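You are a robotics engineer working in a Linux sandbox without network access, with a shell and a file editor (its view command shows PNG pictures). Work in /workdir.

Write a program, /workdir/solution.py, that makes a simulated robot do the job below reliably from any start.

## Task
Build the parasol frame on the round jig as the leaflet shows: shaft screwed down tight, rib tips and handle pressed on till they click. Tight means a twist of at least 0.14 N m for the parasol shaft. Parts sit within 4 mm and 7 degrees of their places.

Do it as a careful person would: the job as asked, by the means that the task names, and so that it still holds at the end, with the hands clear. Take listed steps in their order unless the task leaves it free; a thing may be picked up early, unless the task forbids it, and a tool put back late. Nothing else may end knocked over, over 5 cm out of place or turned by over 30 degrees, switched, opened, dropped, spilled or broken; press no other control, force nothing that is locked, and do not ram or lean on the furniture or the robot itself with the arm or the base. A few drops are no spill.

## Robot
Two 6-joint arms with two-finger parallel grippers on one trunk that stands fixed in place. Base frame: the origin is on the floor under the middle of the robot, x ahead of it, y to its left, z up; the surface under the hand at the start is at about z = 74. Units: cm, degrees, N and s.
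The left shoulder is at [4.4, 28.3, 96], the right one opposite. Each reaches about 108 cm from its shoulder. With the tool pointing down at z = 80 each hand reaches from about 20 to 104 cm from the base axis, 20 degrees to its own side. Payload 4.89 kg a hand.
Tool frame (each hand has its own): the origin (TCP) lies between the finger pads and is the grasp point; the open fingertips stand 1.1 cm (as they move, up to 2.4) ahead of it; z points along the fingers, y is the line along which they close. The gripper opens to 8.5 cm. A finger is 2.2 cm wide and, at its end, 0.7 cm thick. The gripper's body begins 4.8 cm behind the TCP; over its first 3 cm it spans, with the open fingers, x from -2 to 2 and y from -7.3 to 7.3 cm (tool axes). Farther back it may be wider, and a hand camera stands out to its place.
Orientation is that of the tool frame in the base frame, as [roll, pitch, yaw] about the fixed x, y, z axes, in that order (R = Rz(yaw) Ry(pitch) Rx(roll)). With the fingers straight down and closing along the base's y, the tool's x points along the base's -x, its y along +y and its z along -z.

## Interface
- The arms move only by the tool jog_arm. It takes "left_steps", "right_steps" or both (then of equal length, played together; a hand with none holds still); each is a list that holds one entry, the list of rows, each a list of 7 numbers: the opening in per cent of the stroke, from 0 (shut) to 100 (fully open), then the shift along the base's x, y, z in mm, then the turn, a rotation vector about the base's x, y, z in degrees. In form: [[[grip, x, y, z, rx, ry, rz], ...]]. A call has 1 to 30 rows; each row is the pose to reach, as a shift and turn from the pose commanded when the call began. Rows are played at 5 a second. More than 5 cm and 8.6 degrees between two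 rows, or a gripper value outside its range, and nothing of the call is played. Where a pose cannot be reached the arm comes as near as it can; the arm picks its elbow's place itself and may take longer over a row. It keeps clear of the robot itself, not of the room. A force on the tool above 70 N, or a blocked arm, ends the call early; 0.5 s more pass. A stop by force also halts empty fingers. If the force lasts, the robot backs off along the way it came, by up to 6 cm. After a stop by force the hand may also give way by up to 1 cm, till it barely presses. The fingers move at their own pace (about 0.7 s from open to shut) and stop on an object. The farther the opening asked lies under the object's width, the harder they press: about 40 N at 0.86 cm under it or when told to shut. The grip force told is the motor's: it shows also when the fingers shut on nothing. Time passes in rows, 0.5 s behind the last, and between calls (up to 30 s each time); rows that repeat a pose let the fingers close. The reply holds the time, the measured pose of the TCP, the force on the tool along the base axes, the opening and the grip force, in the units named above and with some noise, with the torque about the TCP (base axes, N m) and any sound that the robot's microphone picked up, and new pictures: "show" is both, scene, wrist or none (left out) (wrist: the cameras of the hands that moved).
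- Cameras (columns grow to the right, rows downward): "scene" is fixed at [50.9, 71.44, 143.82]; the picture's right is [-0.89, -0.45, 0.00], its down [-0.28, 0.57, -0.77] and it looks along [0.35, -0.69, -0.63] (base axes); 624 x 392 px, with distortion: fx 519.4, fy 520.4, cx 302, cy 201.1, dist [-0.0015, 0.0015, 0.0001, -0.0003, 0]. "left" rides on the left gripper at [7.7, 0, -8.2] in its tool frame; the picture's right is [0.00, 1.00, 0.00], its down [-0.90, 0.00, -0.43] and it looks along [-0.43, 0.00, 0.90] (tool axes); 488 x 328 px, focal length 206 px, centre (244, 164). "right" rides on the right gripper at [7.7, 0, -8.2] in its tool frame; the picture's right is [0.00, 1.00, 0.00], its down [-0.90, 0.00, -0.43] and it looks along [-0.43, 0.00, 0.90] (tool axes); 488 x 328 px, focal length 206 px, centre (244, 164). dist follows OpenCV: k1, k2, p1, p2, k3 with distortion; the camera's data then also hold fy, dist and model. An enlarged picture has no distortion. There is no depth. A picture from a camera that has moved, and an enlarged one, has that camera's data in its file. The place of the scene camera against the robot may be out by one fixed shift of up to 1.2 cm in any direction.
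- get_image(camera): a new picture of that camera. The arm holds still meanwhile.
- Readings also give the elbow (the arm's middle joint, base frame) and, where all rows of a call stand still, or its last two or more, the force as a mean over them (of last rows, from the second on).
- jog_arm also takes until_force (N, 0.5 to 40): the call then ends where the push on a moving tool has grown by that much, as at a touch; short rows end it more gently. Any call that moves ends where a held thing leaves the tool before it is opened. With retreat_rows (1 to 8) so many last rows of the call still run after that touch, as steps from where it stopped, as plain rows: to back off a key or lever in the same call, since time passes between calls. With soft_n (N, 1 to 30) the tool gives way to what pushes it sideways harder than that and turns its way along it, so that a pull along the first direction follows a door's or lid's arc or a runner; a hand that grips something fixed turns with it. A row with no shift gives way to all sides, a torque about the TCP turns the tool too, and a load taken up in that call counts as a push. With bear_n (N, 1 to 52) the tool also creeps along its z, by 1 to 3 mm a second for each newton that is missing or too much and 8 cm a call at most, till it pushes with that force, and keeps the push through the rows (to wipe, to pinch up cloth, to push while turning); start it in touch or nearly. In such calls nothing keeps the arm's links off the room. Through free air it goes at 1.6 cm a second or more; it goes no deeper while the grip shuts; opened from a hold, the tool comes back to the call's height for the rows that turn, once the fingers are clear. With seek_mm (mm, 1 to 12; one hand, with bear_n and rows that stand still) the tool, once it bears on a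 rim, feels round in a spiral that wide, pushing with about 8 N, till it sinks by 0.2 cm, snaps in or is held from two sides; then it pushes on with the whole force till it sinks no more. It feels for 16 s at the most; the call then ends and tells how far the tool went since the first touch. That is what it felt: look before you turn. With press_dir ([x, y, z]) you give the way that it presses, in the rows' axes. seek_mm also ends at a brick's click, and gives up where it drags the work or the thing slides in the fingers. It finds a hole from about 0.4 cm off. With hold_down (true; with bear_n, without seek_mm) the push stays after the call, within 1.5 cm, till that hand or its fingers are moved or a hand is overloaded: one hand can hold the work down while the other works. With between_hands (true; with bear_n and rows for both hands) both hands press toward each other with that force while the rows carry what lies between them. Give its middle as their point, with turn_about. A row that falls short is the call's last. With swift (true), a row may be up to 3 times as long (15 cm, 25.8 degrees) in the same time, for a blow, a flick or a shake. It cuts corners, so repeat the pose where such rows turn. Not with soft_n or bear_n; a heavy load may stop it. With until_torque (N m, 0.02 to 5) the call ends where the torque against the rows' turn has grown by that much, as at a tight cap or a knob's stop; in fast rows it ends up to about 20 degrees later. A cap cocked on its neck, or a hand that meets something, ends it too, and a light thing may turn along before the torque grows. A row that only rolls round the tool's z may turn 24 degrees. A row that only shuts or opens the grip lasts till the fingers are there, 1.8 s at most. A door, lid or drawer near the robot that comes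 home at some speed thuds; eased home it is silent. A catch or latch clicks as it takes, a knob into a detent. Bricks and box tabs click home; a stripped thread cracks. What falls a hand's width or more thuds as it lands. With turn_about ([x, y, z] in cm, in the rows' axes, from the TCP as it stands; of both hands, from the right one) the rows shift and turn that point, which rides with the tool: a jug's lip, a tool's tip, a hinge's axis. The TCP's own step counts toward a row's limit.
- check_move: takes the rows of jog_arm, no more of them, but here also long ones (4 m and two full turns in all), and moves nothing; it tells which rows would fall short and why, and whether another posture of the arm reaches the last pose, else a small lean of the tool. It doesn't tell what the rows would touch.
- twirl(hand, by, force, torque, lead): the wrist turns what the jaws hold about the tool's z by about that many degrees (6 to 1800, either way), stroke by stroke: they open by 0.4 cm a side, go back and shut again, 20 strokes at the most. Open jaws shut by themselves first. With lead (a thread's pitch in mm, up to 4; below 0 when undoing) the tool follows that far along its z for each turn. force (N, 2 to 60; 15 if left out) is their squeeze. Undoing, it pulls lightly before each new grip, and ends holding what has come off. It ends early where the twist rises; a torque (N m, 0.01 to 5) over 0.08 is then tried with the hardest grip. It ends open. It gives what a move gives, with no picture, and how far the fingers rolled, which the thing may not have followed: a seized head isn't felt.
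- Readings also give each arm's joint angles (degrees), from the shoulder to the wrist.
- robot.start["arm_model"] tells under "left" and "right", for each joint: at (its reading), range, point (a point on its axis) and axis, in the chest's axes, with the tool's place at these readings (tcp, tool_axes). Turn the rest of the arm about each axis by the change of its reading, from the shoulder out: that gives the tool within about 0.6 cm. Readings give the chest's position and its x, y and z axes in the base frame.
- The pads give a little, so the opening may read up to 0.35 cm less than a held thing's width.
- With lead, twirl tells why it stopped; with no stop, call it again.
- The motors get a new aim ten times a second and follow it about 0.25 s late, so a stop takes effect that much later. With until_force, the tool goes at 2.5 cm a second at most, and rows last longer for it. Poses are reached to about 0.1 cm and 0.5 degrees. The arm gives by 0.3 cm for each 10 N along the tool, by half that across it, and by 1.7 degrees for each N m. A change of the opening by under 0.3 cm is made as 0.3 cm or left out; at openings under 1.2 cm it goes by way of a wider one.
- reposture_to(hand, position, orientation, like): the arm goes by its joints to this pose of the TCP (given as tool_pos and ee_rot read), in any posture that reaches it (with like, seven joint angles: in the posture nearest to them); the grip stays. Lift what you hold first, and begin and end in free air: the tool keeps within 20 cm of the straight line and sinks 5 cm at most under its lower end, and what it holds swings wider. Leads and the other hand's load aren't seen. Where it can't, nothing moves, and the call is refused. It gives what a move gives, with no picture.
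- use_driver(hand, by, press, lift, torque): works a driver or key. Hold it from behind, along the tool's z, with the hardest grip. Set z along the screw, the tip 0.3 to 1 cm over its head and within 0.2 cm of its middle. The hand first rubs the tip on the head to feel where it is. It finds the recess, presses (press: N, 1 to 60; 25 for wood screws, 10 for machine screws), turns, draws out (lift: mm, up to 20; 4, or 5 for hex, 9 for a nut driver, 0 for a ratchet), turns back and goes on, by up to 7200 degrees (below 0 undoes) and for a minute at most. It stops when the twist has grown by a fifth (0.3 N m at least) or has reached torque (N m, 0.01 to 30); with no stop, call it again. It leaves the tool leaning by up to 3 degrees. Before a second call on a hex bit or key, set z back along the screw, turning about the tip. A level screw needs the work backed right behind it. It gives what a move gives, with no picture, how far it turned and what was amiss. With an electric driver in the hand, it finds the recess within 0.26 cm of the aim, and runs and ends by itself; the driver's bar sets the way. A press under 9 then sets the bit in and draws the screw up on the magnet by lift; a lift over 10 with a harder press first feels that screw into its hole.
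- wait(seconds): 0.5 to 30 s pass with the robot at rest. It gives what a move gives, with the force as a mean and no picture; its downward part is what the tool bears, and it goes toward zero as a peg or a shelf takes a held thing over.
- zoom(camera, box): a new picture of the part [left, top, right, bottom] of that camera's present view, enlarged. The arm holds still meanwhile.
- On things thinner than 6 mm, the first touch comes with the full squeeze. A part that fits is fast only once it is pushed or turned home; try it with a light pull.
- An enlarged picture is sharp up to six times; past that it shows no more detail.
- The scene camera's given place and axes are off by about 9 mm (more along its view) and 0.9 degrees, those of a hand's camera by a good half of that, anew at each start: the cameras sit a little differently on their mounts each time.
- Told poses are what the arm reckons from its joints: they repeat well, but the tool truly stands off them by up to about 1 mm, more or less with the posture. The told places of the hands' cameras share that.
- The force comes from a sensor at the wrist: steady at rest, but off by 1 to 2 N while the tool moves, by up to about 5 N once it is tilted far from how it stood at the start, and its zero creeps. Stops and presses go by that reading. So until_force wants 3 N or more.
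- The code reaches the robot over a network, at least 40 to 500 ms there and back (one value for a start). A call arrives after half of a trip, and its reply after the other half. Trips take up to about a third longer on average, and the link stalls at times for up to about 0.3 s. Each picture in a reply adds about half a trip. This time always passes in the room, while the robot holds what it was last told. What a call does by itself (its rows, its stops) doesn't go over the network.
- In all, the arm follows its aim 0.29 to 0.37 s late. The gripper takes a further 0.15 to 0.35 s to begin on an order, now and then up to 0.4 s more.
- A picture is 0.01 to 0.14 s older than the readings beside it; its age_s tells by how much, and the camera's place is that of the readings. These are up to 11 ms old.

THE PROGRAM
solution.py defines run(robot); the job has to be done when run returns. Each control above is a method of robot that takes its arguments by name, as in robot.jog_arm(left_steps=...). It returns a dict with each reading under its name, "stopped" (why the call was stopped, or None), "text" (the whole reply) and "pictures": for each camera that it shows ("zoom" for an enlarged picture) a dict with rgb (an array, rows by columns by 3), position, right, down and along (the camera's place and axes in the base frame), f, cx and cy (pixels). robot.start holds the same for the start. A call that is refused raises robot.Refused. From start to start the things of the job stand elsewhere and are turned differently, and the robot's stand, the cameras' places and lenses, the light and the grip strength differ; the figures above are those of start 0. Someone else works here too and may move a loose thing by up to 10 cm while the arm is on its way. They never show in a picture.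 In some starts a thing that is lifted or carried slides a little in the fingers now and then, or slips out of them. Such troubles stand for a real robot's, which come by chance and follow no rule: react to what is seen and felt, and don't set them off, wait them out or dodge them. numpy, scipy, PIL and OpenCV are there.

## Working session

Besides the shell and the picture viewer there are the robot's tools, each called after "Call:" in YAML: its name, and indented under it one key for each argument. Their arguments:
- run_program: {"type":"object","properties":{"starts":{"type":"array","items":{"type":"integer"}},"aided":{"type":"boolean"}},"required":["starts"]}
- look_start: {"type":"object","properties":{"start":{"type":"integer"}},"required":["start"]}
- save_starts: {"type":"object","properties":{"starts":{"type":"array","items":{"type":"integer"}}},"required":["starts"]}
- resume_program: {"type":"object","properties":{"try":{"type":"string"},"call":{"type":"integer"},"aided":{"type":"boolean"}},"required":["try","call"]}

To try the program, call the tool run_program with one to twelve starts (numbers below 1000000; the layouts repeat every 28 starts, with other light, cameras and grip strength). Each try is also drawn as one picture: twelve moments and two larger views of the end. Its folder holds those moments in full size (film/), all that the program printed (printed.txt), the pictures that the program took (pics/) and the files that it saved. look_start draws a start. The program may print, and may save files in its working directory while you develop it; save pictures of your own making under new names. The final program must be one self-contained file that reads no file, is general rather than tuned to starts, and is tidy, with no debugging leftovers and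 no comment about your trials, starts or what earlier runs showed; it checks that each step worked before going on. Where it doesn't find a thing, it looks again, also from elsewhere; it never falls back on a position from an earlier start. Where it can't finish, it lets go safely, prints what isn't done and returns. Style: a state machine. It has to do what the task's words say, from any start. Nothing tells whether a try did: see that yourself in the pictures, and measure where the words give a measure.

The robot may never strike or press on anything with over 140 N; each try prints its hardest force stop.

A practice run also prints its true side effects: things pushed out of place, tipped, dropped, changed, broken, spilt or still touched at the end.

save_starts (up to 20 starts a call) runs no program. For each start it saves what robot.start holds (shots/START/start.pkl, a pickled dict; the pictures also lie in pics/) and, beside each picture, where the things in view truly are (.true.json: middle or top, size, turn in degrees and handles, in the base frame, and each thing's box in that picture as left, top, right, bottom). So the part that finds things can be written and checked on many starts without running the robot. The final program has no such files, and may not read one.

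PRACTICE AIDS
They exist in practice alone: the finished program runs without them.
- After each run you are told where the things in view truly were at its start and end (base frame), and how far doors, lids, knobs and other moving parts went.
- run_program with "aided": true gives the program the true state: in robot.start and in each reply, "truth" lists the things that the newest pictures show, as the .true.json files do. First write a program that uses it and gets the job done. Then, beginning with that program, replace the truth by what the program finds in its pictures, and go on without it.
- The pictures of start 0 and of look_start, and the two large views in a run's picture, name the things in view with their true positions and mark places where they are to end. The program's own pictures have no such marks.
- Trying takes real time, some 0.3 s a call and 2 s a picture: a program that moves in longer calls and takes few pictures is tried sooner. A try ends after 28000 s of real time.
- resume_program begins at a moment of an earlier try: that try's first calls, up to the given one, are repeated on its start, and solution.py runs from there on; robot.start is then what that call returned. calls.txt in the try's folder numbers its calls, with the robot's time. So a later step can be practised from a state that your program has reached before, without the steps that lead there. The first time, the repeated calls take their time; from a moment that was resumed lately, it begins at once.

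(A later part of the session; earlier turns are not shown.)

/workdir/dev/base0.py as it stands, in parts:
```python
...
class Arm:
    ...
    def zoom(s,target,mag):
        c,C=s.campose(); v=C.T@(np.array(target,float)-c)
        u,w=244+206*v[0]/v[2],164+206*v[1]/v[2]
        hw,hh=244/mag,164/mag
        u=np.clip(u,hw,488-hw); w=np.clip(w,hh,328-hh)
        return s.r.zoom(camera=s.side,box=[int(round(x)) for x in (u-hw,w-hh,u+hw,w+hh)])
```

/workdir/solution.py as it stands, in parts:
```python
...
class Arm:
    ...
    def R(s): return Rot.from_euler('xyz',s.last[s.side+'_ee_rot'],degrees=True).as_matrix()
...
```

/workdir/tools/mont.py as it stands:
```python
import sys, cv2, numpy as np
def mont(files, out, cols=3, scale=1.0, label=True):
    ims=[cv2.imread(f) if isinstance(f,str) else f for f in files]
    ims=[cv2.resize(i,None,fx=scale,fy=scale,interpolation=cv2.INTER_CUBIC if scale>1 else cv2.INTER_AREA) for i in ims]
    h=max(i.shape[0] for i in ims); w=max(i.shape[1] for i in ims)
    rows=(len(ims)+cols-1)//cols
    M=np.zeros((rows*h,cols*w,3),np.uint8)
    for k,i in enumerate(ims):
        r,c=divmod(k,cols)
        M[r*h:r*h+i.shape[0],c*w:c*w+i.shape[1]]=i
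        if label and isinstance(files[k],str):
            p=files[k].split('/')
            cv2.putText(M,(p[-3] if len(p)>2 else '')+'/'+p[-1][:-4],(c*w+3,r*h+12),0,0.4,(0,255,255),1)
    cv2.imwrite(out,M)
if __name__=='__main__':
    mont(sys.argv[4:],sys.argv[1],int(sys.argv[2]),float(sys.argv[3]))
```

View /workdir/tmp/m.png

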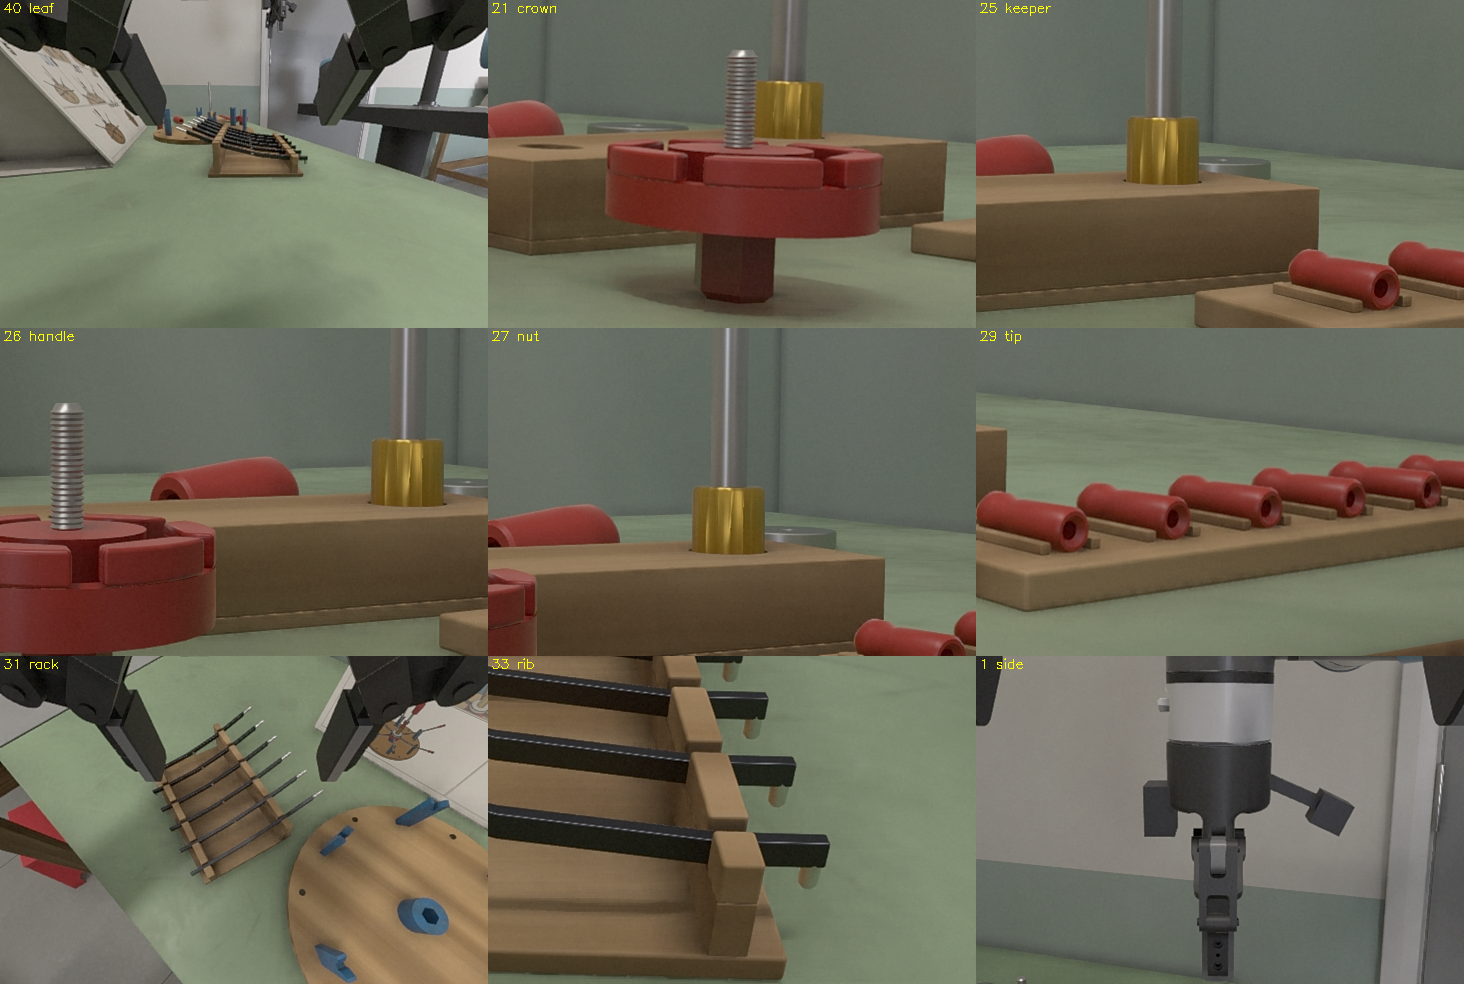

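```bash
cd /workdir && python3 - <<'E'
import sys,glob,cv2
sys.path.insert(0,'tools')
from mont import mont
fs=sorted(glob.glob('runs/003_start0/pics/*zoom.png'))
print(fs)
fs2=sorted(glob.glob('runs/002_start0/pics/*zoom.png'))
mont(fs2[:6],'tmp/m.png',3)
E
```

```text
['runs/003_start0/pics/004_zoom.png', 'runs/003_start0/pics/008_zoom.png', 'runs/003_start0/pics/011_zoom.png', 'runs/003_start0/pics/016_zoom.png', 'runs/003_start0/pics/023_zoom.png', 'runs/003_start0/pics/029_zoom.png', 'runs/003_start0/pics/030_zoom.png', 'runs/003_start0/pics/035_zoom.png', 'runs/003_start0/pics/036_zoom.png', 'runs/003_start0/pics/037_zoom.png']
```

View /workdir/tmp/m.png

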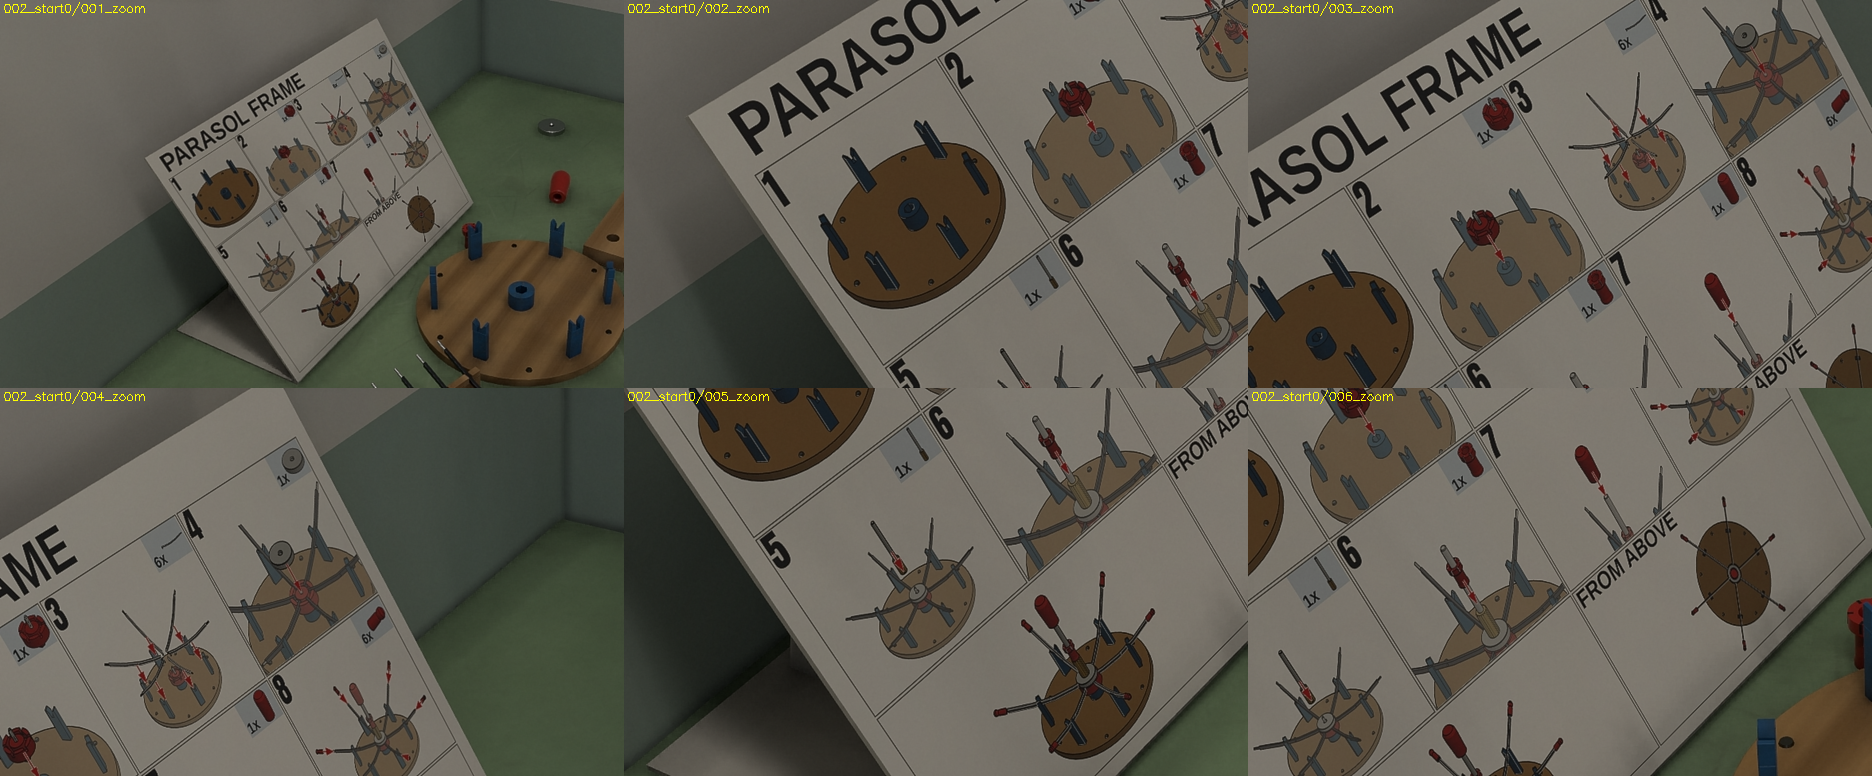

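```bash
cd /workdir && cat > tmp/kfit.py <<'E'
import numpy as np,pickle,glob
from scipy.optimize import least_squares
from scipy.spatial.transform import Rotation as Rot
D=[]
for f in glob.glob('runs/00[456]*/log.pkl'):
    for l in pickle.load(open(f,'rb')):
        r=l['read']; sd=l['side']
        D.append((1 if sd=='right' else -1,tuple(np.array(r[sd+'_joint angles'])[[0,1,3,4,5,6]]),tuple(r[sd+'_tool_pos']),tuple(r[sd+'_ee_rot'])))
for s in range(14):
    r=pickle.load(open(f'shots/{s}/start.pkl','rb'))
    print(s,r['chest position'],r['left_tool_pos'],r['right_tool_pos'],r['right_ee_rot'])
    for sd in('left','right'): D.append((1 if sd=='right' else -1,tuple(np.array(r[sd+'_joint angles'])[[0,1,3,4,5,6]]),tuple(r[sd+'_tool_pos']),tuple(r[sd+'_ee_rot'])))
print({k:v for k,v in r['pictures']['left'].items() if k!='rgb'})
D=list(set(D))
def fk(s,q,c):
    A2,A3,D4,D5,D6,bx,by,bz=c
    q=np.radians(q); B=np.array([bx,-by*s,bz]); ps=s*q[0]
    r=np.array([np.cos(ps),np.sin(ps),0]); n=np.array([-r[1],r[0],0]); Z=np.array([0,0,1.])
    d=lambda a:r*np.sin(a)+Z*np.cos(a)
    a=q[1]+q[2]-q[3]+np.pi/2; e=d(a); m=d(a+np.pi/2)
    z=m*np.sin(q[4])+s*n*np.cos(q[4])
    return B+A2*d(q[1])+A3*d(q[1]+q[2])+s*D4*n+D5*e+D6*z
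f=lambda c:np.concatenate([fk(s,q,c)-p for s,q,p,_ in D])
c0=[42.5,39.2,13.4,10,24.2,6,42,96]
o=least_squares(f,c0); print(len(D),o.x.round(3),o.fun.std(),np.abs(o.fun).max(),f(c0).std())
E
python3 tmp/kfit.py; head -c 1500 runs/006_start0/calls.txt
```

```text
0 [-0.01, -0.01, 96.01] [56.77, 22.71, 103.22] [59.79, -36.09, 101.63] [-179.9, 0.1, 180.0]
1 [0.0, -0.01, 96.02] [53.91, 15.28, 107.59] [57.81, -35.83, 102.0] [180.0, -0.1, -180.0]
2 [0.01, -0.01, 96.01] [55.82, 5.3, 106.82] [60.13, -50.47, 103.78] [-180.0, 0.0, 180.0]
3 [-0.01, 0.01, 96.0] [54.69, 12.23, 100.7] [69.78, -36.04, 103.83] [-179.8, 0.1, -179.9]
4 [0.02, 0.0, 96.0] [41.56, 56.91, 115.2] [55.2, -32.19, 105.49] [-180.0, 0.0, -180.0]
5 [-0.01, 0.0, 95.99] [55.91, 4.45, 102.19] [44.81, -43.64, 100.94] [180.0, 0.0, -180.0]
6 [0.0, 0.0, 96.01] [55.39, 8.6, 102.5] [53.78, -45.92, 108.17] [180.0, 0.0, -180.0]
7 [-0.0, 0.01, 96.01] [55.15, 10.14, 102.45] [62.21, -31.85, 106.46] [-180.0, 0.0, -180.0]
8 [0.01, -0.01, 95.99] [64.18, 21.26, 102.9] [63.85, -33.77, 109.26] [-180.0, 0.0, 180.0]
9 [-0.0, 0.01, 95.99] [61.95, 18.63, 108.66] [65.01, -40.06, 110.16] [-179.9, 0.0, 180.0]
10 [0.01, -0.01, 96.01] [55.47, 7.9, 108.32] [51.34, -36.7, 109.99] [-180.0, 0.0, 180.0]
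11 [0.01, -0.01, 95.99] [55.76, 5.76, 101.92] [62.39, -45.94, 100.55] [180.0, -0.1, 179.9]
12 [-0.01, -0.01, 96.01] [55.43, 8.21, 109.77] [54.56, -30.86, 101.12] [-180.0, 0.0, 180.0]
13 [0.01, -0.0, 95.98] [52.64, 19.16, 109.85] [52.35, -37.26, 102.74] [-179.8, 0.1, 180.0]
{'position': array([ 44.99,  19.17, 118.02]), 'right': array([-0.0016,  1.    , -0.0025]), 'down': array([0.9028, 0.0025, 0.4301]), 'along': array([ 0.4301, -0.0016, -0.9028]), 'f': 205.9, 'cx': 244.0, 'cy': 164.0, 'age_s': 0.033}
130 [42.501 39.188 13.411 10.002 24.198  6.013 42.004 95.989] 0.038275802634457616 0.11145290735753122 0.03853311713388017
1 1.9 s jog_arm
2 3.1 s wait
3 5.7 s jog_arm
4 6.9 s wait
5 7.0 s get_image
6 9.1 s jog_arm
7 10.3 s wait
8 10.4 s get_image
9 13.8 s jog_arm
10 14.9 s wait
11 15.0 s get_image
12 17.2 s jog_arm
13 18.4 s wait
14 18.4 s get_image
15 18.5 s zoom
16 18.6 s zoom
17 18.7 s zoom
18 21.5 s jog_arm
19 22.7 s wait
20 23.6 s jog_arm
21 25.2 s wait
22 25.2 s get_image
23 26.8 s jog_arm
24 28.4 s wait
25 28.4 s get_image
26 30.0 s jog_arm
27 31.5 s wait
28 31.6 s get_image
29 33.6 s jog_arm
30 37.1 s jog_arm
31 38.3 s wait
32 41.2 s jog_arm
33 42.4 s wait
34 42.5 s get_image
35 44.6 s jog_arm
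36 45.8 s wait
37 45.9 s get_image
38 49.2 s jog_arm
39 50.4 s wait
40 50.5 s get_image
41 52.8 s jog_arm
42 54.0 s wait
43 54.0 s get_image
44 54.1 s zoom
45 54.3 s zoom
46 54.4 s zoom
47 57.2 s jog_arm
48 58.3 s wait
49 59.2 s jog_arm
50 60.8 s wait
51 60.9 s get_image
52 62.4 s jog_arm
53 64.0 s wait
54 64.1 s get_image
55 65.4 s jog_arm
56 67.0 s wait
57 67.1 s get_image
58 69.0 s jog_arm
```

```bash
cd /workdir && cat > src/a_geometry.py <<'E'
"""Builds the parasol frame on its jig. Units: cm, degrees, N; poses are 4x4 matrices in the base frame."""
import itertools
from dataclasses import dataclass, field
from functools import cached_property, lru_cache
from typing import NamedTuple

import cv2
import numpy as np
from numpy.linalg import inv, norm
from scipy.optimize import least_squares
from scipy.sparse.csgraph import dijkstra
from scipy.spatial.transform import Rotation


class Trouble(Exception):
    """A step did not work; the message says what was seen or felt."""


# ---------------------------------------------------------------- geometry

X, Y, Z = np.eye(3)


def frame(position=(0, 0, 0), axes=np.eye(3)):
    position, axes = np.asarray(position, float), np.asarray(axes, float)
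    pose = np.zeros(np.broadcast_shapes(position.shape[:-1], axes.shape[:-2]) + (4, 4))
    pose[..., :3, :3], pose[..., :3, 3], pose[..., 3, 3] = axes, position, 1
    return pose


def shift(x=0.0, y=0.0, z=0.0):
    return frame((x, y, z))


def turn(axis, degrees):
    return frame(axes=Rotation.from_rotvec(np.multiply.outer(degrees, axis), degrees=True).as_matrix())


def twist(six):
    """Pose from a shift and a rotation vector."""
    return frame(six[:3], cv2.Rodrigues(np.radians(six[3:6]))[0])


def rotation_vector(axes):
    return Rotation.from_matrix(axes).as_rotvec(degrees=True)


def origin(pose):
    return pose[..., :3, 3]


def heading(vector):
    return np.degrees(np.arctan2(vector[1], vector[0]))


def unit(vectors):
    return vectors / np.maximum(norm(vectors, axis=-1, keepdims=True), 1e-9)


def angle_between(a, b):
    return np.degrees(np.arccos(np.clip((unit(a) * unit(b)).sum(-1), -1, 1)))


def apply(pose, points):
    points = np.asarray(points, float)
    if points.ndim == 1:
        return pose[..., :3, :3] @ points + origin(pose)
    return points @ np.swapaxes(pose[..., :3, :3], -1, -2) + pose[..., None, :3, 3]


def difference(target, pose):
    """Shift and rotation vector, in base axes, that lead from pose to target."""
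    return origin(target) - origin(pose), rotation_vector(target[..., :3, :3] @ np.swapaxes(pose[..., :3, :3], -1, -2))


def about(point, motion):
    """The motion carried out round a point instead of round the origin."""
    return frame(point) @ motion @ frame(-np.asarray(point, float))


class Solid(NamedTuple):
    """A box whose upright edges are rounded outward by `radius`; with no width of its own it is a cylinder."""
    pose: np.ndarray
    half: np.ndarray
    radius: float

    @property
    def extent(self):
        return self.half + [self.radius, self.radius, 0]


def block(xs, ys, zs):
    bounds = np.array([xs, ys, zs], float)
    return Solid(frame(bounds.mean(1)), np.ptp(bounds, axis=1) / 2, 0.0)


def drum(radius, bottom, top):
    return Solid(shift(z=(bottom + top) / 2), np.array([0, 0, (top - bottom) / 2]), radius)


def beam(a, b, width, height):
    """A bar between two points of the x-z plane."""
    a, b = np.array([a[0], 0, a[1]]), np.array([b[0], 0, b[1]])
    pose = frame((a + b) / 2) @ turn(Y, -heading((b - a)[[0, 2]]))
    return Solid(pose, np.array([norm(b - a), width, height]) / 2, 0.0)


def moved(pose, solids):
    return [solid._replace(pose=pose @ solid.pose) for solid in solids]


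def corners(xs, ys, zs):
    return np.array(list(itertools.product(xs, ys, zs)), float)


def ring(radius, height, count=48):
    angles = np.arange(count) * 2 * np.pi / count
    return np.stack([radius * np.cos(angles), radius * np.sin(angles), np.full(count, float(height))], 1)


def lathe(*profile, count=48):
    """Convex slices of a turned body, from (radius, height) pairs."""
    return [np.vstack([ring(*a, count), ring(*b, count)]) for a, b in zip(profile, profile[1:])]


def vertices(solid):
    if solid.radius:
        return apply(solid.pose, lathe((solid.radius, -solid.half[2]), (solid.radius, solid.half[2]), count=16)[0])
    return apply(solid.pose, corners(*zip(-solid.half, solid.half)))


def balls(solids):
    """Rows of (x, y, z, radius) that fill the solids."""
    rows = []
    for solid in solids:
        radius = solid.extent.min()
        spans = solid.extent - radius
        centres = corners(*(np.linspace(-s, s, int(np.ceil(1.2 * s / radius)) + 1) for s in spans))
        if solid.radius > radius:
            centres = ring(spans[0], 0, int(np.ceil(4 * spans[0] / radius)) + 3)
        rows += [(*centre, radius) for centre in apply(solid.pose, centres)]
        if not solid.radius:
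            rows += [(*corner, 0.0) for corner in vertices(solid)]
    return np.array(rows)


def gaps(solids, centres, radii, cap=3.0):
    """Distance from each ball to the nearest solid, `cap` at the most."""
    points = centres.reshape(-1, 3).astype(np.float32)
    radii = np.broadcast_to(radii, centres.shape[:-1]).ravel().astype(np.float32)
    order = np.argsort(points[:, 2] - radii)
    points, radii = points[order], radii[order]
    bottoms = points[:, 2] - radii - cap
    low = np.minimum.accumulate(points - radii[:, None]) - cap
    high = np.maximum.accumulate(points + radii[:, None]) + cap
    nearest = np.full(len(points), cap, np.float32)
    for solid in solids:
        axes, middle = solid.pose[:3, :3].astype(np.float32), origin(solid.pose).astype(np.float32)
        size = np.abs(axes) @ solid.extent
        n = np.searchsorted(bottoms, np.float32(middle[2] + size[2]))
        if n == 0 or (middle + size < low[n - 1]).any() or (middle - size > high[n - 1]).any():
            continue
        x, y, z = np.abs(axes.T @ (points[:n] - middle).T) - solid.half[:, None].astype(np.float32)
        flat = np.hypot(np.maximum(x, 0), np.maximum(y, 0)) + np.minimum(np.maximum(x, y), 0) - solid.radius
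        full = np.hypot(np.maximum(flat, 0), np.maximum(z, 0)) + np.minimum(np.maximum(flat, z), 0)
        nearest[:n] = np.minimum(nearest[:n], full - radii[:n])
    result = np.empty_like(nearest)
    result[order] = nearest
    return result.reshape(centres.shape[:-1])


def hidden(solids, eyes, points, margin=0.0):
    """Whether a solid, grown by `margin`, lies on the line from each eye to its point."""
    eyes, points = np.broadcast_arrays(eyes, points)
    result = np.zeros(points.shape[:-1], bool)
    for solid in solids:
        start = (eyes - origin(solid.pose)) @ solid.pose[:3, :3]
        way = (points - eyes) @ solid.pose[:3, :3] + 1e-9
        middle, spread = -start / way, (solid.extent + margin) / np.abs(way)
        enter, leave = np.maximum((middle - spread).max(-1), 0), np.minimum((middle + spread).min(-1), 1)
        if solid.radius:
            speed = (way[..., :2] ** 2).sum(-1)
            closest = -(start[..., :2] * way[..., :2]).sum(-1) / speed
            room = closest ** 2 - ((start[..., :2] ** 2).sum(-1) - (solid.radius + margin) ** 2) / speed
            chord = np.sqrt(np.maximum(room, 0))
            enter, leave = np.maximum(enter, closest - chord), np.minimum(leave, closest + chord)
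        result |= enter < leave
    return result
E
cat > src/b_robot_model.py <<'E'
# ---------------------------------------------------------------- model of the arms

UPPER_ARM, FOREARM, WRIST_SIDE, WRIST_AHEAD, HAND_LENGTH = 42.5, 39.2, 13.4, 10.0, 24.2
JOINT_LOW = np.array([-100, -50, 7, -62, 14, -171.0])
JOINT_HIGH = np.array([100, 108, 150, 268, 166, 171.0])
JOINT_LEVER = np.array([1.4, 1.4, 0.8, 0.45, 0.42, 0.2])
STROKE = 8.5
DOWN = frame(axes=np.diag([-1.0, 1, -1]))


def shoulder(sign):
    """Where the first two joints meet; `sign` is +1 for the right arm and -1 for the left."""
    return np.array([6.0, -42.0 * sign, 96.0])


def forward(sign, joints):
    """Tool poses, and centres and radii of balls that cover the links, for rows of joint angles."""
    q = np.moveaxis(np.radians(joints), -1, 0)[..., None]
    outward = X * np.cos(q[0]) + Y * np.sin(sign * q[0])
    inward = sign * np.cross(Z, outward)

    def leaning(angle):
        return outward * np.sin(angle) + Z * np.cos(angle)

    pitch = q[1] + q[2] - q[3] + np.pi / 2
    ahead = leaning(pitch)
    z = leaning(pitch + np.pi / 2) * np.sin(q[4]) + inward * np.cos(q[4])
    x = -ahead * np.cos(q[5]) - np.cross(z, ahead) * np.sin(sign * q[5])
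    elbow = shoulder(sign) + UPPER_ARM * leaning(q[1])
    wrist = elbow + FOREARM * leaning(q[1] + q[2])
    knuckle = wrist + WRIST_SIDE * inward
    pose = frame(knuckle + WRIST_AHEAD * ahead + HAND_LENGTH * z, np.stack([x, np.cross(z, x), z], -1))
    links = [(shoulder(sign) + 13.8 * inward, elbow + 13.8 * inward, 7.5, 7), (elbow, elbow + 14 * inward, 8.0, 3),
             (elbow, wrist, 5.5, 8), (wrist - 2 * inward, knuckle, 5.3, 5),
             (knuckle - 2.5 * ahead, knuckle + WRIST_AHEAD * ahead, 5.0, 4)]
    centres = np.concatenate([np.linspace(a, b, count, axis=-2) for a, b, _, count in links], -2)
    return pose, centres, np.concatenate([np.full(count, radius) for *_, radius, count in links])


def inverse(sign, poses):
    """Joint angles with the elbow up for tool poses; NaN where a pose is out of reach."""
    x, z = poses[..., :3, 0], poses[..., :3, 2]
    flange = origin(poses) - HAND_LENGTH * z - shoulder(sign)
    with np.errstate(invalid="ignore", divide="ignore"):
        pan = np.arctan2(flange[..., 1], flange[..., 0]) - sign * np.arcsin(WRIST_SIDE / norm(flange[..., :2], axis=-1))
        outward = np.stack([np.cos(pan), np.sin(pan), 0 * pan], -1)
        across = np.cross(Z, outward)
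        ahead = unit(np.cross(z, across))
        wrist = flange - WRIST_AHEAD * ahead
        far, up = (wrist * outward).sum(-1), wrist[..., 2]
        bend = np.arccos((far ** 2 + up ** 2 - UPPER_ARM ** 2 - FOREARM ** 2) / (2 * UPPER_ARM * FOREARM))
        lift = np.arctan2(far, up) - np.arctan2(FOREARM * np.sin(bend), UPPER_ARM + FOREARM * np.cos(bend))
        pitch = lift + bend + np.pi / 2 - np.arctan2((ahead * outward).sum(-1), ahead[..., 2])
        swing = np.arccos(sign * (z * across).sum(-1))
        roll = sign * np.arctan2(-(x * np.cross(z, ahead)).sum(-1), -(x * ahead).sum(-1))
        joints = np.degrees(np.stack([sign * pan, lift, bend, pitch, swing, roll], -1))
        allowed = ((joints > JOINT_LOW) & (joints < JOINT_HIGH)).all(-1, keepdims=True)
    return np.where(allowed, joints, np.nan)


def strain(joints):
    """Cost of a posture, rising toward the ends of the joints' ranges; infinite out of reach."""
    room = np.minimum(joints - JOINT_LOW, JOINT_HIGH - joints)
    cost = (np.maximum(1 - room / [20, 20, 32, 25, 35, 15], 0) ** 2) @ [3, 3, 6, 3, 3, 3]
    return np.nan_to_num(cost, nan=np.inf)


def fingertip(width):
    """How far the fingertips stand ahead of the TCP at an opening."""
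    return np.sqrt(5.75 ** 2 - (width / 2 - 0.55) ** 2) - 3.35


def hand_solids(width):
    """The hand in the tool frame; the first two solids are the pads."""
    tip, face = fingertip(width), width / 2
    finger = [block((-1.1, 1.1), (face, face + 0.7), (tip - 3.75, tip)),
              block((-0.75, 0.75), (face + 0.4, face + 1.3), (tip - 3.75, tip - 0.6)),
              block((-1.95, 1.95), (face + 0.3, face + 3.1), (tip - 6.2, tip - 3.75)),
              block((-1.6, 1.6), (3.0, 6.3 + face / 4.25), (-9.0, -4.8))]
    body = [block((-2, 2), (-4.2, 4.2), (-10, -4.8)), drum(4.0, -31.0, -8.5), block((-5.5, -3), (-1.7, 1.7), (-12, -8)),
            beam((3.5, -12.0), (9.6, -9.0), 3.0, 2.4)]
    return [half for solid in finger for half in (solid, *moved(turn(Z, 180), [solid]))] + body


@lru_cache(maxsize=None)
def hand_balls(width):
    return balls(hand_solids(width))
E
python3 - <<'E'
exec(open('/workdir/src/a_geometry.py').read()); exec(open('/workdir/src/b_robot_model.py').read())
import time
print(hand_balls(2.0).shape)
q=np.array([[6.5,6.7,99.3,105.9,90,6.6],[10,20,70,60,60,100]])
P,c,r=forward(-1,q); print(P[0].round(2),c.shape,inverse(-1,P), inverse(-1,P[0]), forward(-1,q[0])[1].shape)
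P,c,r=forward(1,q); print(inverse(1,P),strain(inverse(1,P)))
S=[block((60,120),(-60,60),(70,74))]+[m for i in range(60) for m in moved(shift(80+i%5*4,i-30,74),[drum(1,0,5)])]
pts=np.random.rand(500,250,3)*[20,20,30]+[70,0,74]
t=time.time(); g=gaps(S,pts,.3); print(time.time()-t,g.min())
t=time.time(); g=hidden(S,np.array([60,0,100.]),pts[:2]); print(time.time()-t,g.mean())
E
```

```text
(198, 4)
[[ -1.    -0.    -0.    56.74]
 [ -0.     1.     0.    22.73]
 [  0.     0.    -1.   103.19]
 [  0.     0.     0.     1.  ]] (2, 27, 3) [[  6.5   6.7  99.3 105.9  90.    6.6]
 [ 10.   20.   70.   60.   60.  100. ]] [  6.5   6.7  99.3 105.9  90.    6.6] (27, 3)
[[  6.5   6.7  99.3 105.9  90.    6.6]
 [ 10.   20.   70.   60.   60.  100. ]] [0. 0.]
0.03084111213684082 -1.2583381
0.006897449493408203 0.036
```

```bash
cd /workdir && python3 - <<'E'
s=open('src/b_robot_model.py').read()
a=s.index("    links = [(shoulder(sign)"); b=s.index("def inverse")
s=s[:a]+'''    return pose, [(shoulder(sign) + 13.8 * inward, elbow + 13.8 * inward, 7.0), (elbow, elbow + 14 * inward, 7.5),
                  (elbow, wrist, 5.2), (wrist - 2 * inward, knuckle, 5.0),
                  (knuckle - 2.2 * ahead, knuckle + WRIST_AHEAD * ahead, 4.8)]


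'''+s[b:]
s=s.replace('"""Tool poses, and centres and radii of balls that cover the links, for rows of joint angles."""','"""Tool poses, and the links as (end, end, radius), for rows of joint angles."""')
open('src/b_robot_model.py','w').write(s)
s=open('src/a_geometry.py').read()
s=s.replace('''def beam(''','''def capsule(a, b, radius):
    """A cylinder that holds all points within `radius` of the line from a to b."""
    axes = Rotation.align_vectors(b - a, Z)[0].as_matrix()
    return Solid(frame((a + b) / 2, axes), np.array([0, 0, norm(b - a) / 2 + radius]), radius)


def beam(''')
open('src/a_geometry.py','w').write(s)
E
cat > src/c_parts.py <<'E'
# ---------------------------------------------------------------- models of the things


class Station(NamedTuple):
    """A place to grip: the pads close along its y, and the untilted tool points along its -z."""
    pose: np.ndarray
    width: float
    cost: float = 0.0


@dataclass(eq=False)
class Kind:
    """A part's origin lies at the end that goes in first; it is fitted along its -z."""
    name: str
    solids: list
    shapes: dict
    stations: list = field(default_factory=list)
    rests: list = field(default_factory=list)

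    @cached_property
    def balls(self):
        return balls(self.solids)


RIB_PIN = np.array([1.68, 3.85])
RIB_LINE = np.array([(1.42, 4.675), (3.6, 4.675), (8.1, 5.2), (13.0, 6.57), (17.2, 8.27)]) - RIB_PIN
RIB_BARS = [beam(a, b, 0.4, 0.55) for a, b in zip(RIB_LINE, RIB_LINE[1:])]
RIB_END = shift(RIB_LINE[-1, 0], 0, RIB_LINE[-1, 1]) @ turn(Y, 68)
SPIGOT = 1.38


def rib_point(radius):
    return shift(radius - RIB_PIN[0], 0, np.interp(radius - RIB_PIN[0], *RIB_LINE.T))


FORKS = turn(Z, 30 + 60 * np.arange(6))
JIG = Kind("jig", [drum(13.5, 0, 1.2), drum(1.7, 1.2, 3.4)]
           + [s for fork in FORKS for s in moved(fork, [block((10.78, 11.52), (-0.88, 0.88), (1.2, 6.9))])], {})
CROWN = Kind("crown", [drum(0.8, 0, 1.8), drum(2.6, 1.8, 3.4), drum(0.3, 3.4, 5.6)], {}, [Station(shift(z=2.6), 5.2)])
RIB = Kind("rib", RIB_BARS + [drum(0.2, 0, 0.6)] + moved(RIB_END, [drum(0.17, 0, SPIGOT)]), {},
           [Station(rib_point(r), 0.4) for r in (5.2, 7, 9)])
KEEPER = Kind("keeper", [drum(2.4, 0, 0.9)], {}, [Station(shift(z=0.5), 4.8)])
SHAFT = Kind("shaft", [drum(1.0, 0, 4), drum(0.5, 4, 15)], {}, [Station(shift(z=13.5), 1.0)])
RUNNER = Kind("runner", [drum(0.85, 0, 2.2), drum(1.2, 2.2, 3.2)], {}, [Station(shift(z=2.8), 2.4)])
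HANDLE = Kind("handle", [drum(1.35, 0, 2.7), drum(1.5, 2.7, 5.5)], {}, [Station(shift(z=4.0), 2.95)])
TIP = Kind("rib tip", [drum(0.5, 0, 2.6)], {}, [Station(shift(z=1.3), 1.0)])
RACK = Kind("rack", [block((-8.1, 4.9), (-9.3, 9.3), (0, 0.5)), block((-7.25, -6.45), (-9.3, 9.3), (0, 2.8)),
                     block((3.25, 4.05), (-9.3, 9.3), (0, 4.7))], {})
STAND = Kind("stand", [block((-12.7, 3.3), (-3, 3), (0, 2.7))], {})
TRAY = Kind("tray", [block((-2.2, 2.2), (-10, 10), (0, 1.0))], {})
LEAFLET = Kind("leaflet", moved(turn(Y, 30), [block((-0.3, 6), (-21.5, 21.5), (-1, 31))]), {})


@dataclass(eq=False)
class Thing:
    kind: Kind
    pose: np.ndarray
    fitted: bool = False

    @property
    def solids(self):
        return moved(self.pose, self.kind.solids)
E
cat > src/d_motion.py <<'E'
# ---------------------------------------------------------------- moving the arms

TRAVEL_MARGIN = 2.2


class Arm:
    """One arm with its gripper; `load` is the thing it holds and `hold` that thing's pose in the tool frame."""

    def __init__(self, cell, side):
        self.cell, self.side, self.sign = cell, side, 1 if side == "right" else -1
        self.opening = min(self.width, STROKE)
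        self.load = self.hold = None

    def reading(self, name):
        return np.array(self.cell.readings[f"{self.side}_{name}"], float)

    @property
    def pose(self):
        return frame(self.reading("tool_pos"), Rotation.from_euler("xyz", self.reading("ee_rot"), True).as_matrix())

    @property
    def joints(self):
        return np.delete(self.reading("joint angles"), 2)

    @property
    def width(self):
        return float(self.reading("gripper_width"))

    @property
    def force(self):
        return self.reading("wrist_force")

    @property
    def other(self):
        return self.cell.left if self is self.cell.right else self.cell.right

    @property
    def solids(self):
        return moved(self.pose, hand_solids(self.width)) + [capsule(*link) for link in forward(self.sign, self.joints)[1]]

    def clearance(self, joints, solids, width, cargo=None):
        """Smallest distance of arm, hand and cargo (balls in the tool frame) from the solids, for each posture."""
        pose, links = forward(self.sign, joints)
        hand = hand_balls(round(width, 1))
        hand = hand if cargo is None else np.vstack([hand, cargo])
        centres = [apply(pose, hand[:, :3])] + [np.linspace(a, b, 7, axis=-2) for a, b, _ in links]
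        radii = np.concatenate([hand[:, 3]] + [np.full(7, radius) for *_, radius in links])
        return gaps(solids, np.concatenate(centres, -2), radii).min(-1)

    def room(self, joints, solids):
        cargo = None if self.load is None else carried(self.load.kind, self.hold)
        return self.clearance(joints, solids, self.width, cargo)

    def jog(self, poses, start=None, **options):
        """Plays poses as rows; returns why the call stopped early, or None."""
        offsets, turns = difference(np.asarray(poses), self.pose if start is None else start)
        rows = np.column_stack([np.full(len(offsets), 100 * self.opening / STROKE), 10 * offsets, turns])
        return self.cell.call("jog_arm", **{f"{self.side}_steps": [rows.tolist()]}, **options)["stopped"]

    def grip(self, opening):
        self.opening = float(np.clip(opening, 0, STROKE))
        self.jog([self.pose] * 3)

    def line(self, target, step=1.5, rest=2, **options):
        """Goes straight to a pose at `step` cm a row, and stays there for `rest` rows."""
        start = self.pose
        offset, rotation = difference(target, start)
        count = int(np.clip(np.ceil(max(norm(offset) / step, norm(rotation) / 6)), 1, 30 - rest))
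        shares = np.minimum(np.arange(1, count + rest + 1) / count, 1)
        return self.jog([about(origin(start), twist(share * np.r_[offset, rotation])) @ start for share in shares],
                        **options)

    def settle(self, target, tolerance=0.025):
        """Takes out what is left of the distance to a pose in free air."""
        for _ in range(4):
            offset, rotation = difference(target, self.pose)
            if norm(offset) < tolerance and norm(rotation) < 8 * tolerance:
                return
            self.line(target)

    def sweep(self, goal):
        """Turns the joints evenly to a posture, easing in and out."""
        path = np.linspace(self.joints, goal, 120)
        poses = forward(self.sign, path)[0]
        offsets, turns = difference(poses[1:], poses[:-1])
        effort = np.maximum.reduce([norm(offsets, axis=1) / 4.2, norm(turns, axis=1) / 7.5,
                                    np.abs(np.diff(path, axis=0)).max(1) / 9 + 1e-6])
        effort = np.r_[0, np.cumsum(effort)]
        speeds = np.r_[0.4, np.ones(int(np.ceil(effort[-1]))), 0.6, 0.25, 0, 0]
        shares = np.interp(np.cumsum(speeds) / speeds.sum() * effort[-1], effort, np.linspace(0, 1, 120))
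        rows = forward(self.sign, path[0] + np.outer(np.r_[0, shares], goal - path[0]))[0]
        for first in range(1, len(rows), 30):
            stopped = self.jog(rows[first:first + 30], rows[first - 1])
            if stopped:
                raise Trouble(f"the {self.side} arm stopped on its way: {stopped}")

    def route(self, goal):
        """Postures that lead to the goal clear of everything known, by a roadmap that is checked lazily."""
        solids = self.cell.obstacles(self)
        nodes = np.array([self.joints, goal])
        room = self.room(nodes, solids)

        def passable(i, j):
            length = np.abs(nodes[j] - nodes[i]) @ JOINT_LEVER
            shares = np.linspace(0, 1, int(length / 2.5) + 5)
            path = nodes[i] + np.outer(shares, nodes[j] - nodes[i])
            need = np.minimum(room[i] + 0.04 * length * shares, room[j] + 0.04 * length * shares[::-1])
            return (self.room(path, solids) > np.minimum(need - 0.15, TRAVEL_MARGIN)).all()

        if passable(0, 1):
            return [goal]
        ends = forward(self.sign, nodes)[0]
        raised = [frame(up * Z + back * unit(shoulder(self.sign) - origin(end))) @ end
                  for end in ends for up in (0, 5, 11, 18, 26) for back in (0, 6, 14, 26) if up or back]
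        detours = inverse(self.sign, np.array(raised + [end @ shift(z=-back) for end in ends for back in (5, 12)]))
        detours = np.vstack([detours[np.isfinite(detours[:, 0])], self.cell.home(self)])
        random = np.random.default_rng(0)
        a, b = random.choice(detours, (2, 80))
        detours = np.vstack([detours, a + (b - a) * random.random(a.shape)])
        spare = self.room(detours, solids)
        nodes, room = np.vstack([nodes, detours[spare > TRAVEL_MARGIN]]), np.r_[room, spare[spare > TRAVEL_MARGIN]]
        costs = norm((nodes[:, None] - nodes) * JOINT_LEVER, axis=-1) + 12
        checked = set()
        for _ in range(400):
            before = dijkstra(costs, indices=0, return_predecessors=True)[1]
            if before[1] < 0:
                break
            way = [1]
            while way[0] != 0:
                way.insert(0, before[way[0]])
            for i, j in zip(way, way[1:]):
                if (i, j) not in checked and not passable(i, j):
                    costs[i, j] = costs[j, i] = 0
                    break
                checked.add((i, j))
            else:
                return nodes[way[1:]]
        raise Trouble(f"no free way for the {self.side} arm")

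    def travel(self, target):
        goal = inverse(self.sign, target)
        if np.isnan(goal[0]):
            raise Trouble(f"a pose is out of the {self.side} arm's reach")
        if np.abs(goal - self.joints).max() > 0.5:
            for posture in self.route(goal):
                self.sweep(posture)


def carried(kind, hold):
    return np.column_stack([apply(hold, kind.balls[:, :3]), kind.balls[:, 3]])


class Cell:
    """The robot with its latest readings, and what is known of the things round it."""

    def __init__(self, robot):
        self.robot, self.readings = robot, dict(robot.start)
        self.left, self.right = self.arms = Arm(self, "left"), Arm(self, "right")
        self.furniture, self.things = [], []

    def call(self, control, **arguments):
        reply = getattr(self.robot, control)(**arguments)
        self.readings.update(reply)
        for arm in self.arms:
            if arm.load:
                arm.load.pose = arm.pose @ arm.hold
        return reply

    def scenery(self, *without):
        return self.furniture + [solid for thing in self.things if thing not in without for solid in thing.solids]

    def obstacles(self, arm, *without):
        return self.scenery(arm.load, *without) + arm.other.solids

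    @staticmethod
    def home(arm):
        return inverse(arm.sign, shift(48, -27 * arm.sign, 106) @ DOWN)
E
cat > dev/exp.py <<'E'
import pickle
np.set_printoptions(precision=2,suppress=True,linewidth=200)
LOG=[]
CAM=frame((7.7,0,-8.2),Rotation.from_matrix(np.array([[0,1,0],[-.9024,0,-.4309],[-.4309,0,.9024]]).T).as_matrix())
def tell(a,tag=''):
    r=a.cell.readings; s=a.side
    snd=[l for l in r['text'].split('\n') if 'sound' in l.lower() or 'heard' in l.lower()]
    print(tag,r['t'],r[s+'_tool_pos'],r[s+'_ee_rot'],'F',r[s+'_wrist_force'],'M',r[s+'_moment'],'w',r[s+'_gripper_width'],r[s+'_grip_force'],r['stopped'] or '',*snd)
def truth(c,name,near=None):
    T=[t for t in c.readings.get('truth',[]) if t['name'].endswith(name)]
    if near is not None: T=sorted(T,key=lambda t:norm(np.array(t['centre'])-near))[:1]
    return [(t['centre'],t.get('yaw'),t.get('tilt')) for t in T]
def zoom(a,target,mag,tag=''):
    v=apply(inv(a.pose@CAM),target); u,w=244+206*v[0]/v[2],164+206*v[1]/v[2]; hw,hh=244/mag,164/mag
    u=np.clip(u,hw,488-hw); w=np.clip(w,hh,328-hh)
    r=a.cell.call('zoom',camera=a.side,box=[int(round(x)) for x in (u-hw,w-hh,u+hw,w+hh)])
    LOG.append(dict(r['pictures']['zoom'],tag=tag,side=a.side,read={k:v for k,v in a.cell.readings.items() if k not in('pictures','text')}))
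def observe(a,target,az,pitch,dist,mag,tag=''):
    best=None; sol=a.cell.obstacles(a)
    C=[];cost=[]
    for da in(0,-15,15,-30,30,-50,50):
     for dp in (0,-10,-20,-30):
      for dd in(0,5,10,18):
       for roll in range(0,360,30):
        C.append(frame(target)@turn(Z,az+da)@turn(Y,180-pitch-dp)@shift(z=-dist-dd)@turn(Z,roll)@inv(CAM)); cost.append(abs(da)/15+abs(dp)/10+dd/8)
    C=np.array(C); q=inverse(a.sign,C); cost=np.array(cost)+strain(q)/3; ok=np.isfinite(cost); C,q,cost=C[ok],q[ok],cost[ok]
    cost+=norm((q-a.joints)*JOINT_LEVER,axis=1)/80+100*(a.room(q,sol)<2.5)+10*((C@CAM)[:,2,1]<.5)
    a.travel(C[cost.argmin()]); zoom(a,target,mag,tag)
def park(a): a.travel(forward(a.sign,a.cell.home(a))[0])
def scene0(robot):
    c=Cell(robot); J=shift(82.2,1.0,74)
    c.furniture=[block((61,125),(-58.6,70),(60,74)),block((119,140),(-80,80),(0,200)),block((20,140),(-80,-59),(0,200))]
    T=lambda k,p:(c.things.append(Thing(k,p)),c.things[-1])[1]
    c.jig=T(JIG,J); T(LEAFLET,shift(99.05,3.96,74.5))
    c.crown=T(CROWN,shift(67.4,-12.4,74)@turn(Z,-132)); c.keeper=T(KEEPER,shift(97.6,-43.8,74)); c.runner=T(RUNNER,shift(94.3,-7.9,74))
    c.shaft=T(SHAFT,shift(75.8,-25.2,74.4)); T(STAND,shift(75.8,-25.2,74)@turn(Z,-91))
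    T(TRAY,shift(68.2,-32,74)@turn(Z,3)); RK=shift(79.7,26.65,74)@turn(Z,-18.8); T(RACK,RK)
    c.ribs=[T(RIB,RK@shift(RIB_PIN[0]-9.9,3.1*(k-2.5),RIB_PIN[1]-2.5)) for k in range(6)]
    c.tips=[T(TIP,shift(67.8,-24.3,75.25)@turn(Z,3)@shift(-1.3,-3.1*k,0)@turn(Y,90)) for k in range(6)]
    return c,J
def G(st,tilt,depth,px=0): return st.pose@turn(Y,tilt)@DOWN@shift(-px,0,depth-fingertip(st.width))
def up(p,h): return shift(z=h)@p
def pick(a,t,P,w,gap=1.2,lift=4,sq=1.0):
    a.opening=min(8.5,w+gap); a.travel(up(P,lift)); a.line(P); a.settle(P); tell(a,'at')
    a.grip(w-sq); tell(a,'grip'); a.load=t; a.hold=inv(P)@t.pose; a.line(up(P,lift),.6); tell(a,'lift')
def run(robot):
    try: main(robot)
    finally: pickle.dump(LOG,open('log.pkl','wb'))
E
cat > tools/mk.sh <<'E'
#!/bin/bash
# usage: mk.sh files...  -> solution.py
cd /workdir; rm -f solution.py; for f in "$@"; do cat $f >> solution.py; echo -e "\n" >> solution.py; done; python3 -m py_compile solution.py && echo built
E
chmod +x tools/mk.sh
cat > dev/e1.py <<'E'
def main(robot):
    c,J=scene0(robot); R,L=c.right,c.left
    print(truth(c,'crown'),truth(c,'rib'),truth(c,'handle'),truth(c,'tip'))
    st=CROWN.stations[0]
    P=c.crown.pose@turn(Z,150)@G(st,0,1.0)
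    pick(R,c.crown,P,5.2)
    zoom(R,origin(c.crown.pose)+2*Z,1.5,'held'); print(truth(c,'crown'))
    goal=J@turn(Z,-150)@shift(z=1.6); Q=goal@inv(R.hold)
    R.travel(up(Q,2.6)); tell(R,'pre'); print(origin(up(Q,2.6)))
    for i in range(3): R.line(up(Q,2.6)); tell(R,'corr')
    observe(L,origin(J)+4*Z,-60,75,25,4,'pre'); print(truth(c,'crown'))
    R.line(up(Q,-.3),.15,until_force=5); tell(R,'in'); print(origin(Q)); print(c.readings['text'])
    zoom(L,origin(J)+4*Z,4,'in'); print(truth(c,'crown'))
    R.grip(6.5); R.load=None; R.line(up(Q,5)); zoom(L,origin(J)+4*Z,4,'rel'); print(truth(c,'crown'))
    zoom(R,origin(J)+4*Z,2,'rel')
    park(R)
    for k,az in enumerate([30,-30,90,-90,150,-150]):
        rib=c.ribs[k]; st=RIB.stations[0]
        flip=180 if az==150 else 0
        g=st.pose@turn(Z,flip)@DOWN@shift(0,0,.7-fingertip(.4))
        goal=J@turn(Z,az)@shift(RIB_PIN[0],0,RIB_PIN[1])
        if not np.isfinite(strain(inverse(-1,rib.pose@g))): g=g@turn(Z,180)
        Q=goal@g; print(az,inverse(-1,rib.pose@g),inverse(-1,Q))
        if not np.isfinite(strain(inverse(-1,Q))): continue
        pick(L,rib,rib.pose@g,.4,1.0)
        if k==0: zoom(L,origin(rib.pose),2,'rib held')
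        L.travel(up(Q,2.5)); L.settle(up(Q,2.5))
        if k==0: observe(R,origin(J)+4.5*Z,110,65,28,3,'pre')
        L.line(up(Q,-.2),.15,until_force=4); tell(L,'in'); print(origin(Q))
        L.grip(1.5); L.load=None; L.line(up(Q,4)); zoom(L,origin(J)+4.5*Z,2.5,'rib'); print(truth(c,'rib',apply(goal,[8,0,2])))
        if k==0: zoom(R,origin(J)+4.5*Z,3,'rib'); park(R)
E
tools/mk.sh src/[a-d]_*.py dev/exp.py dev/e1.py
```

```text
built
```

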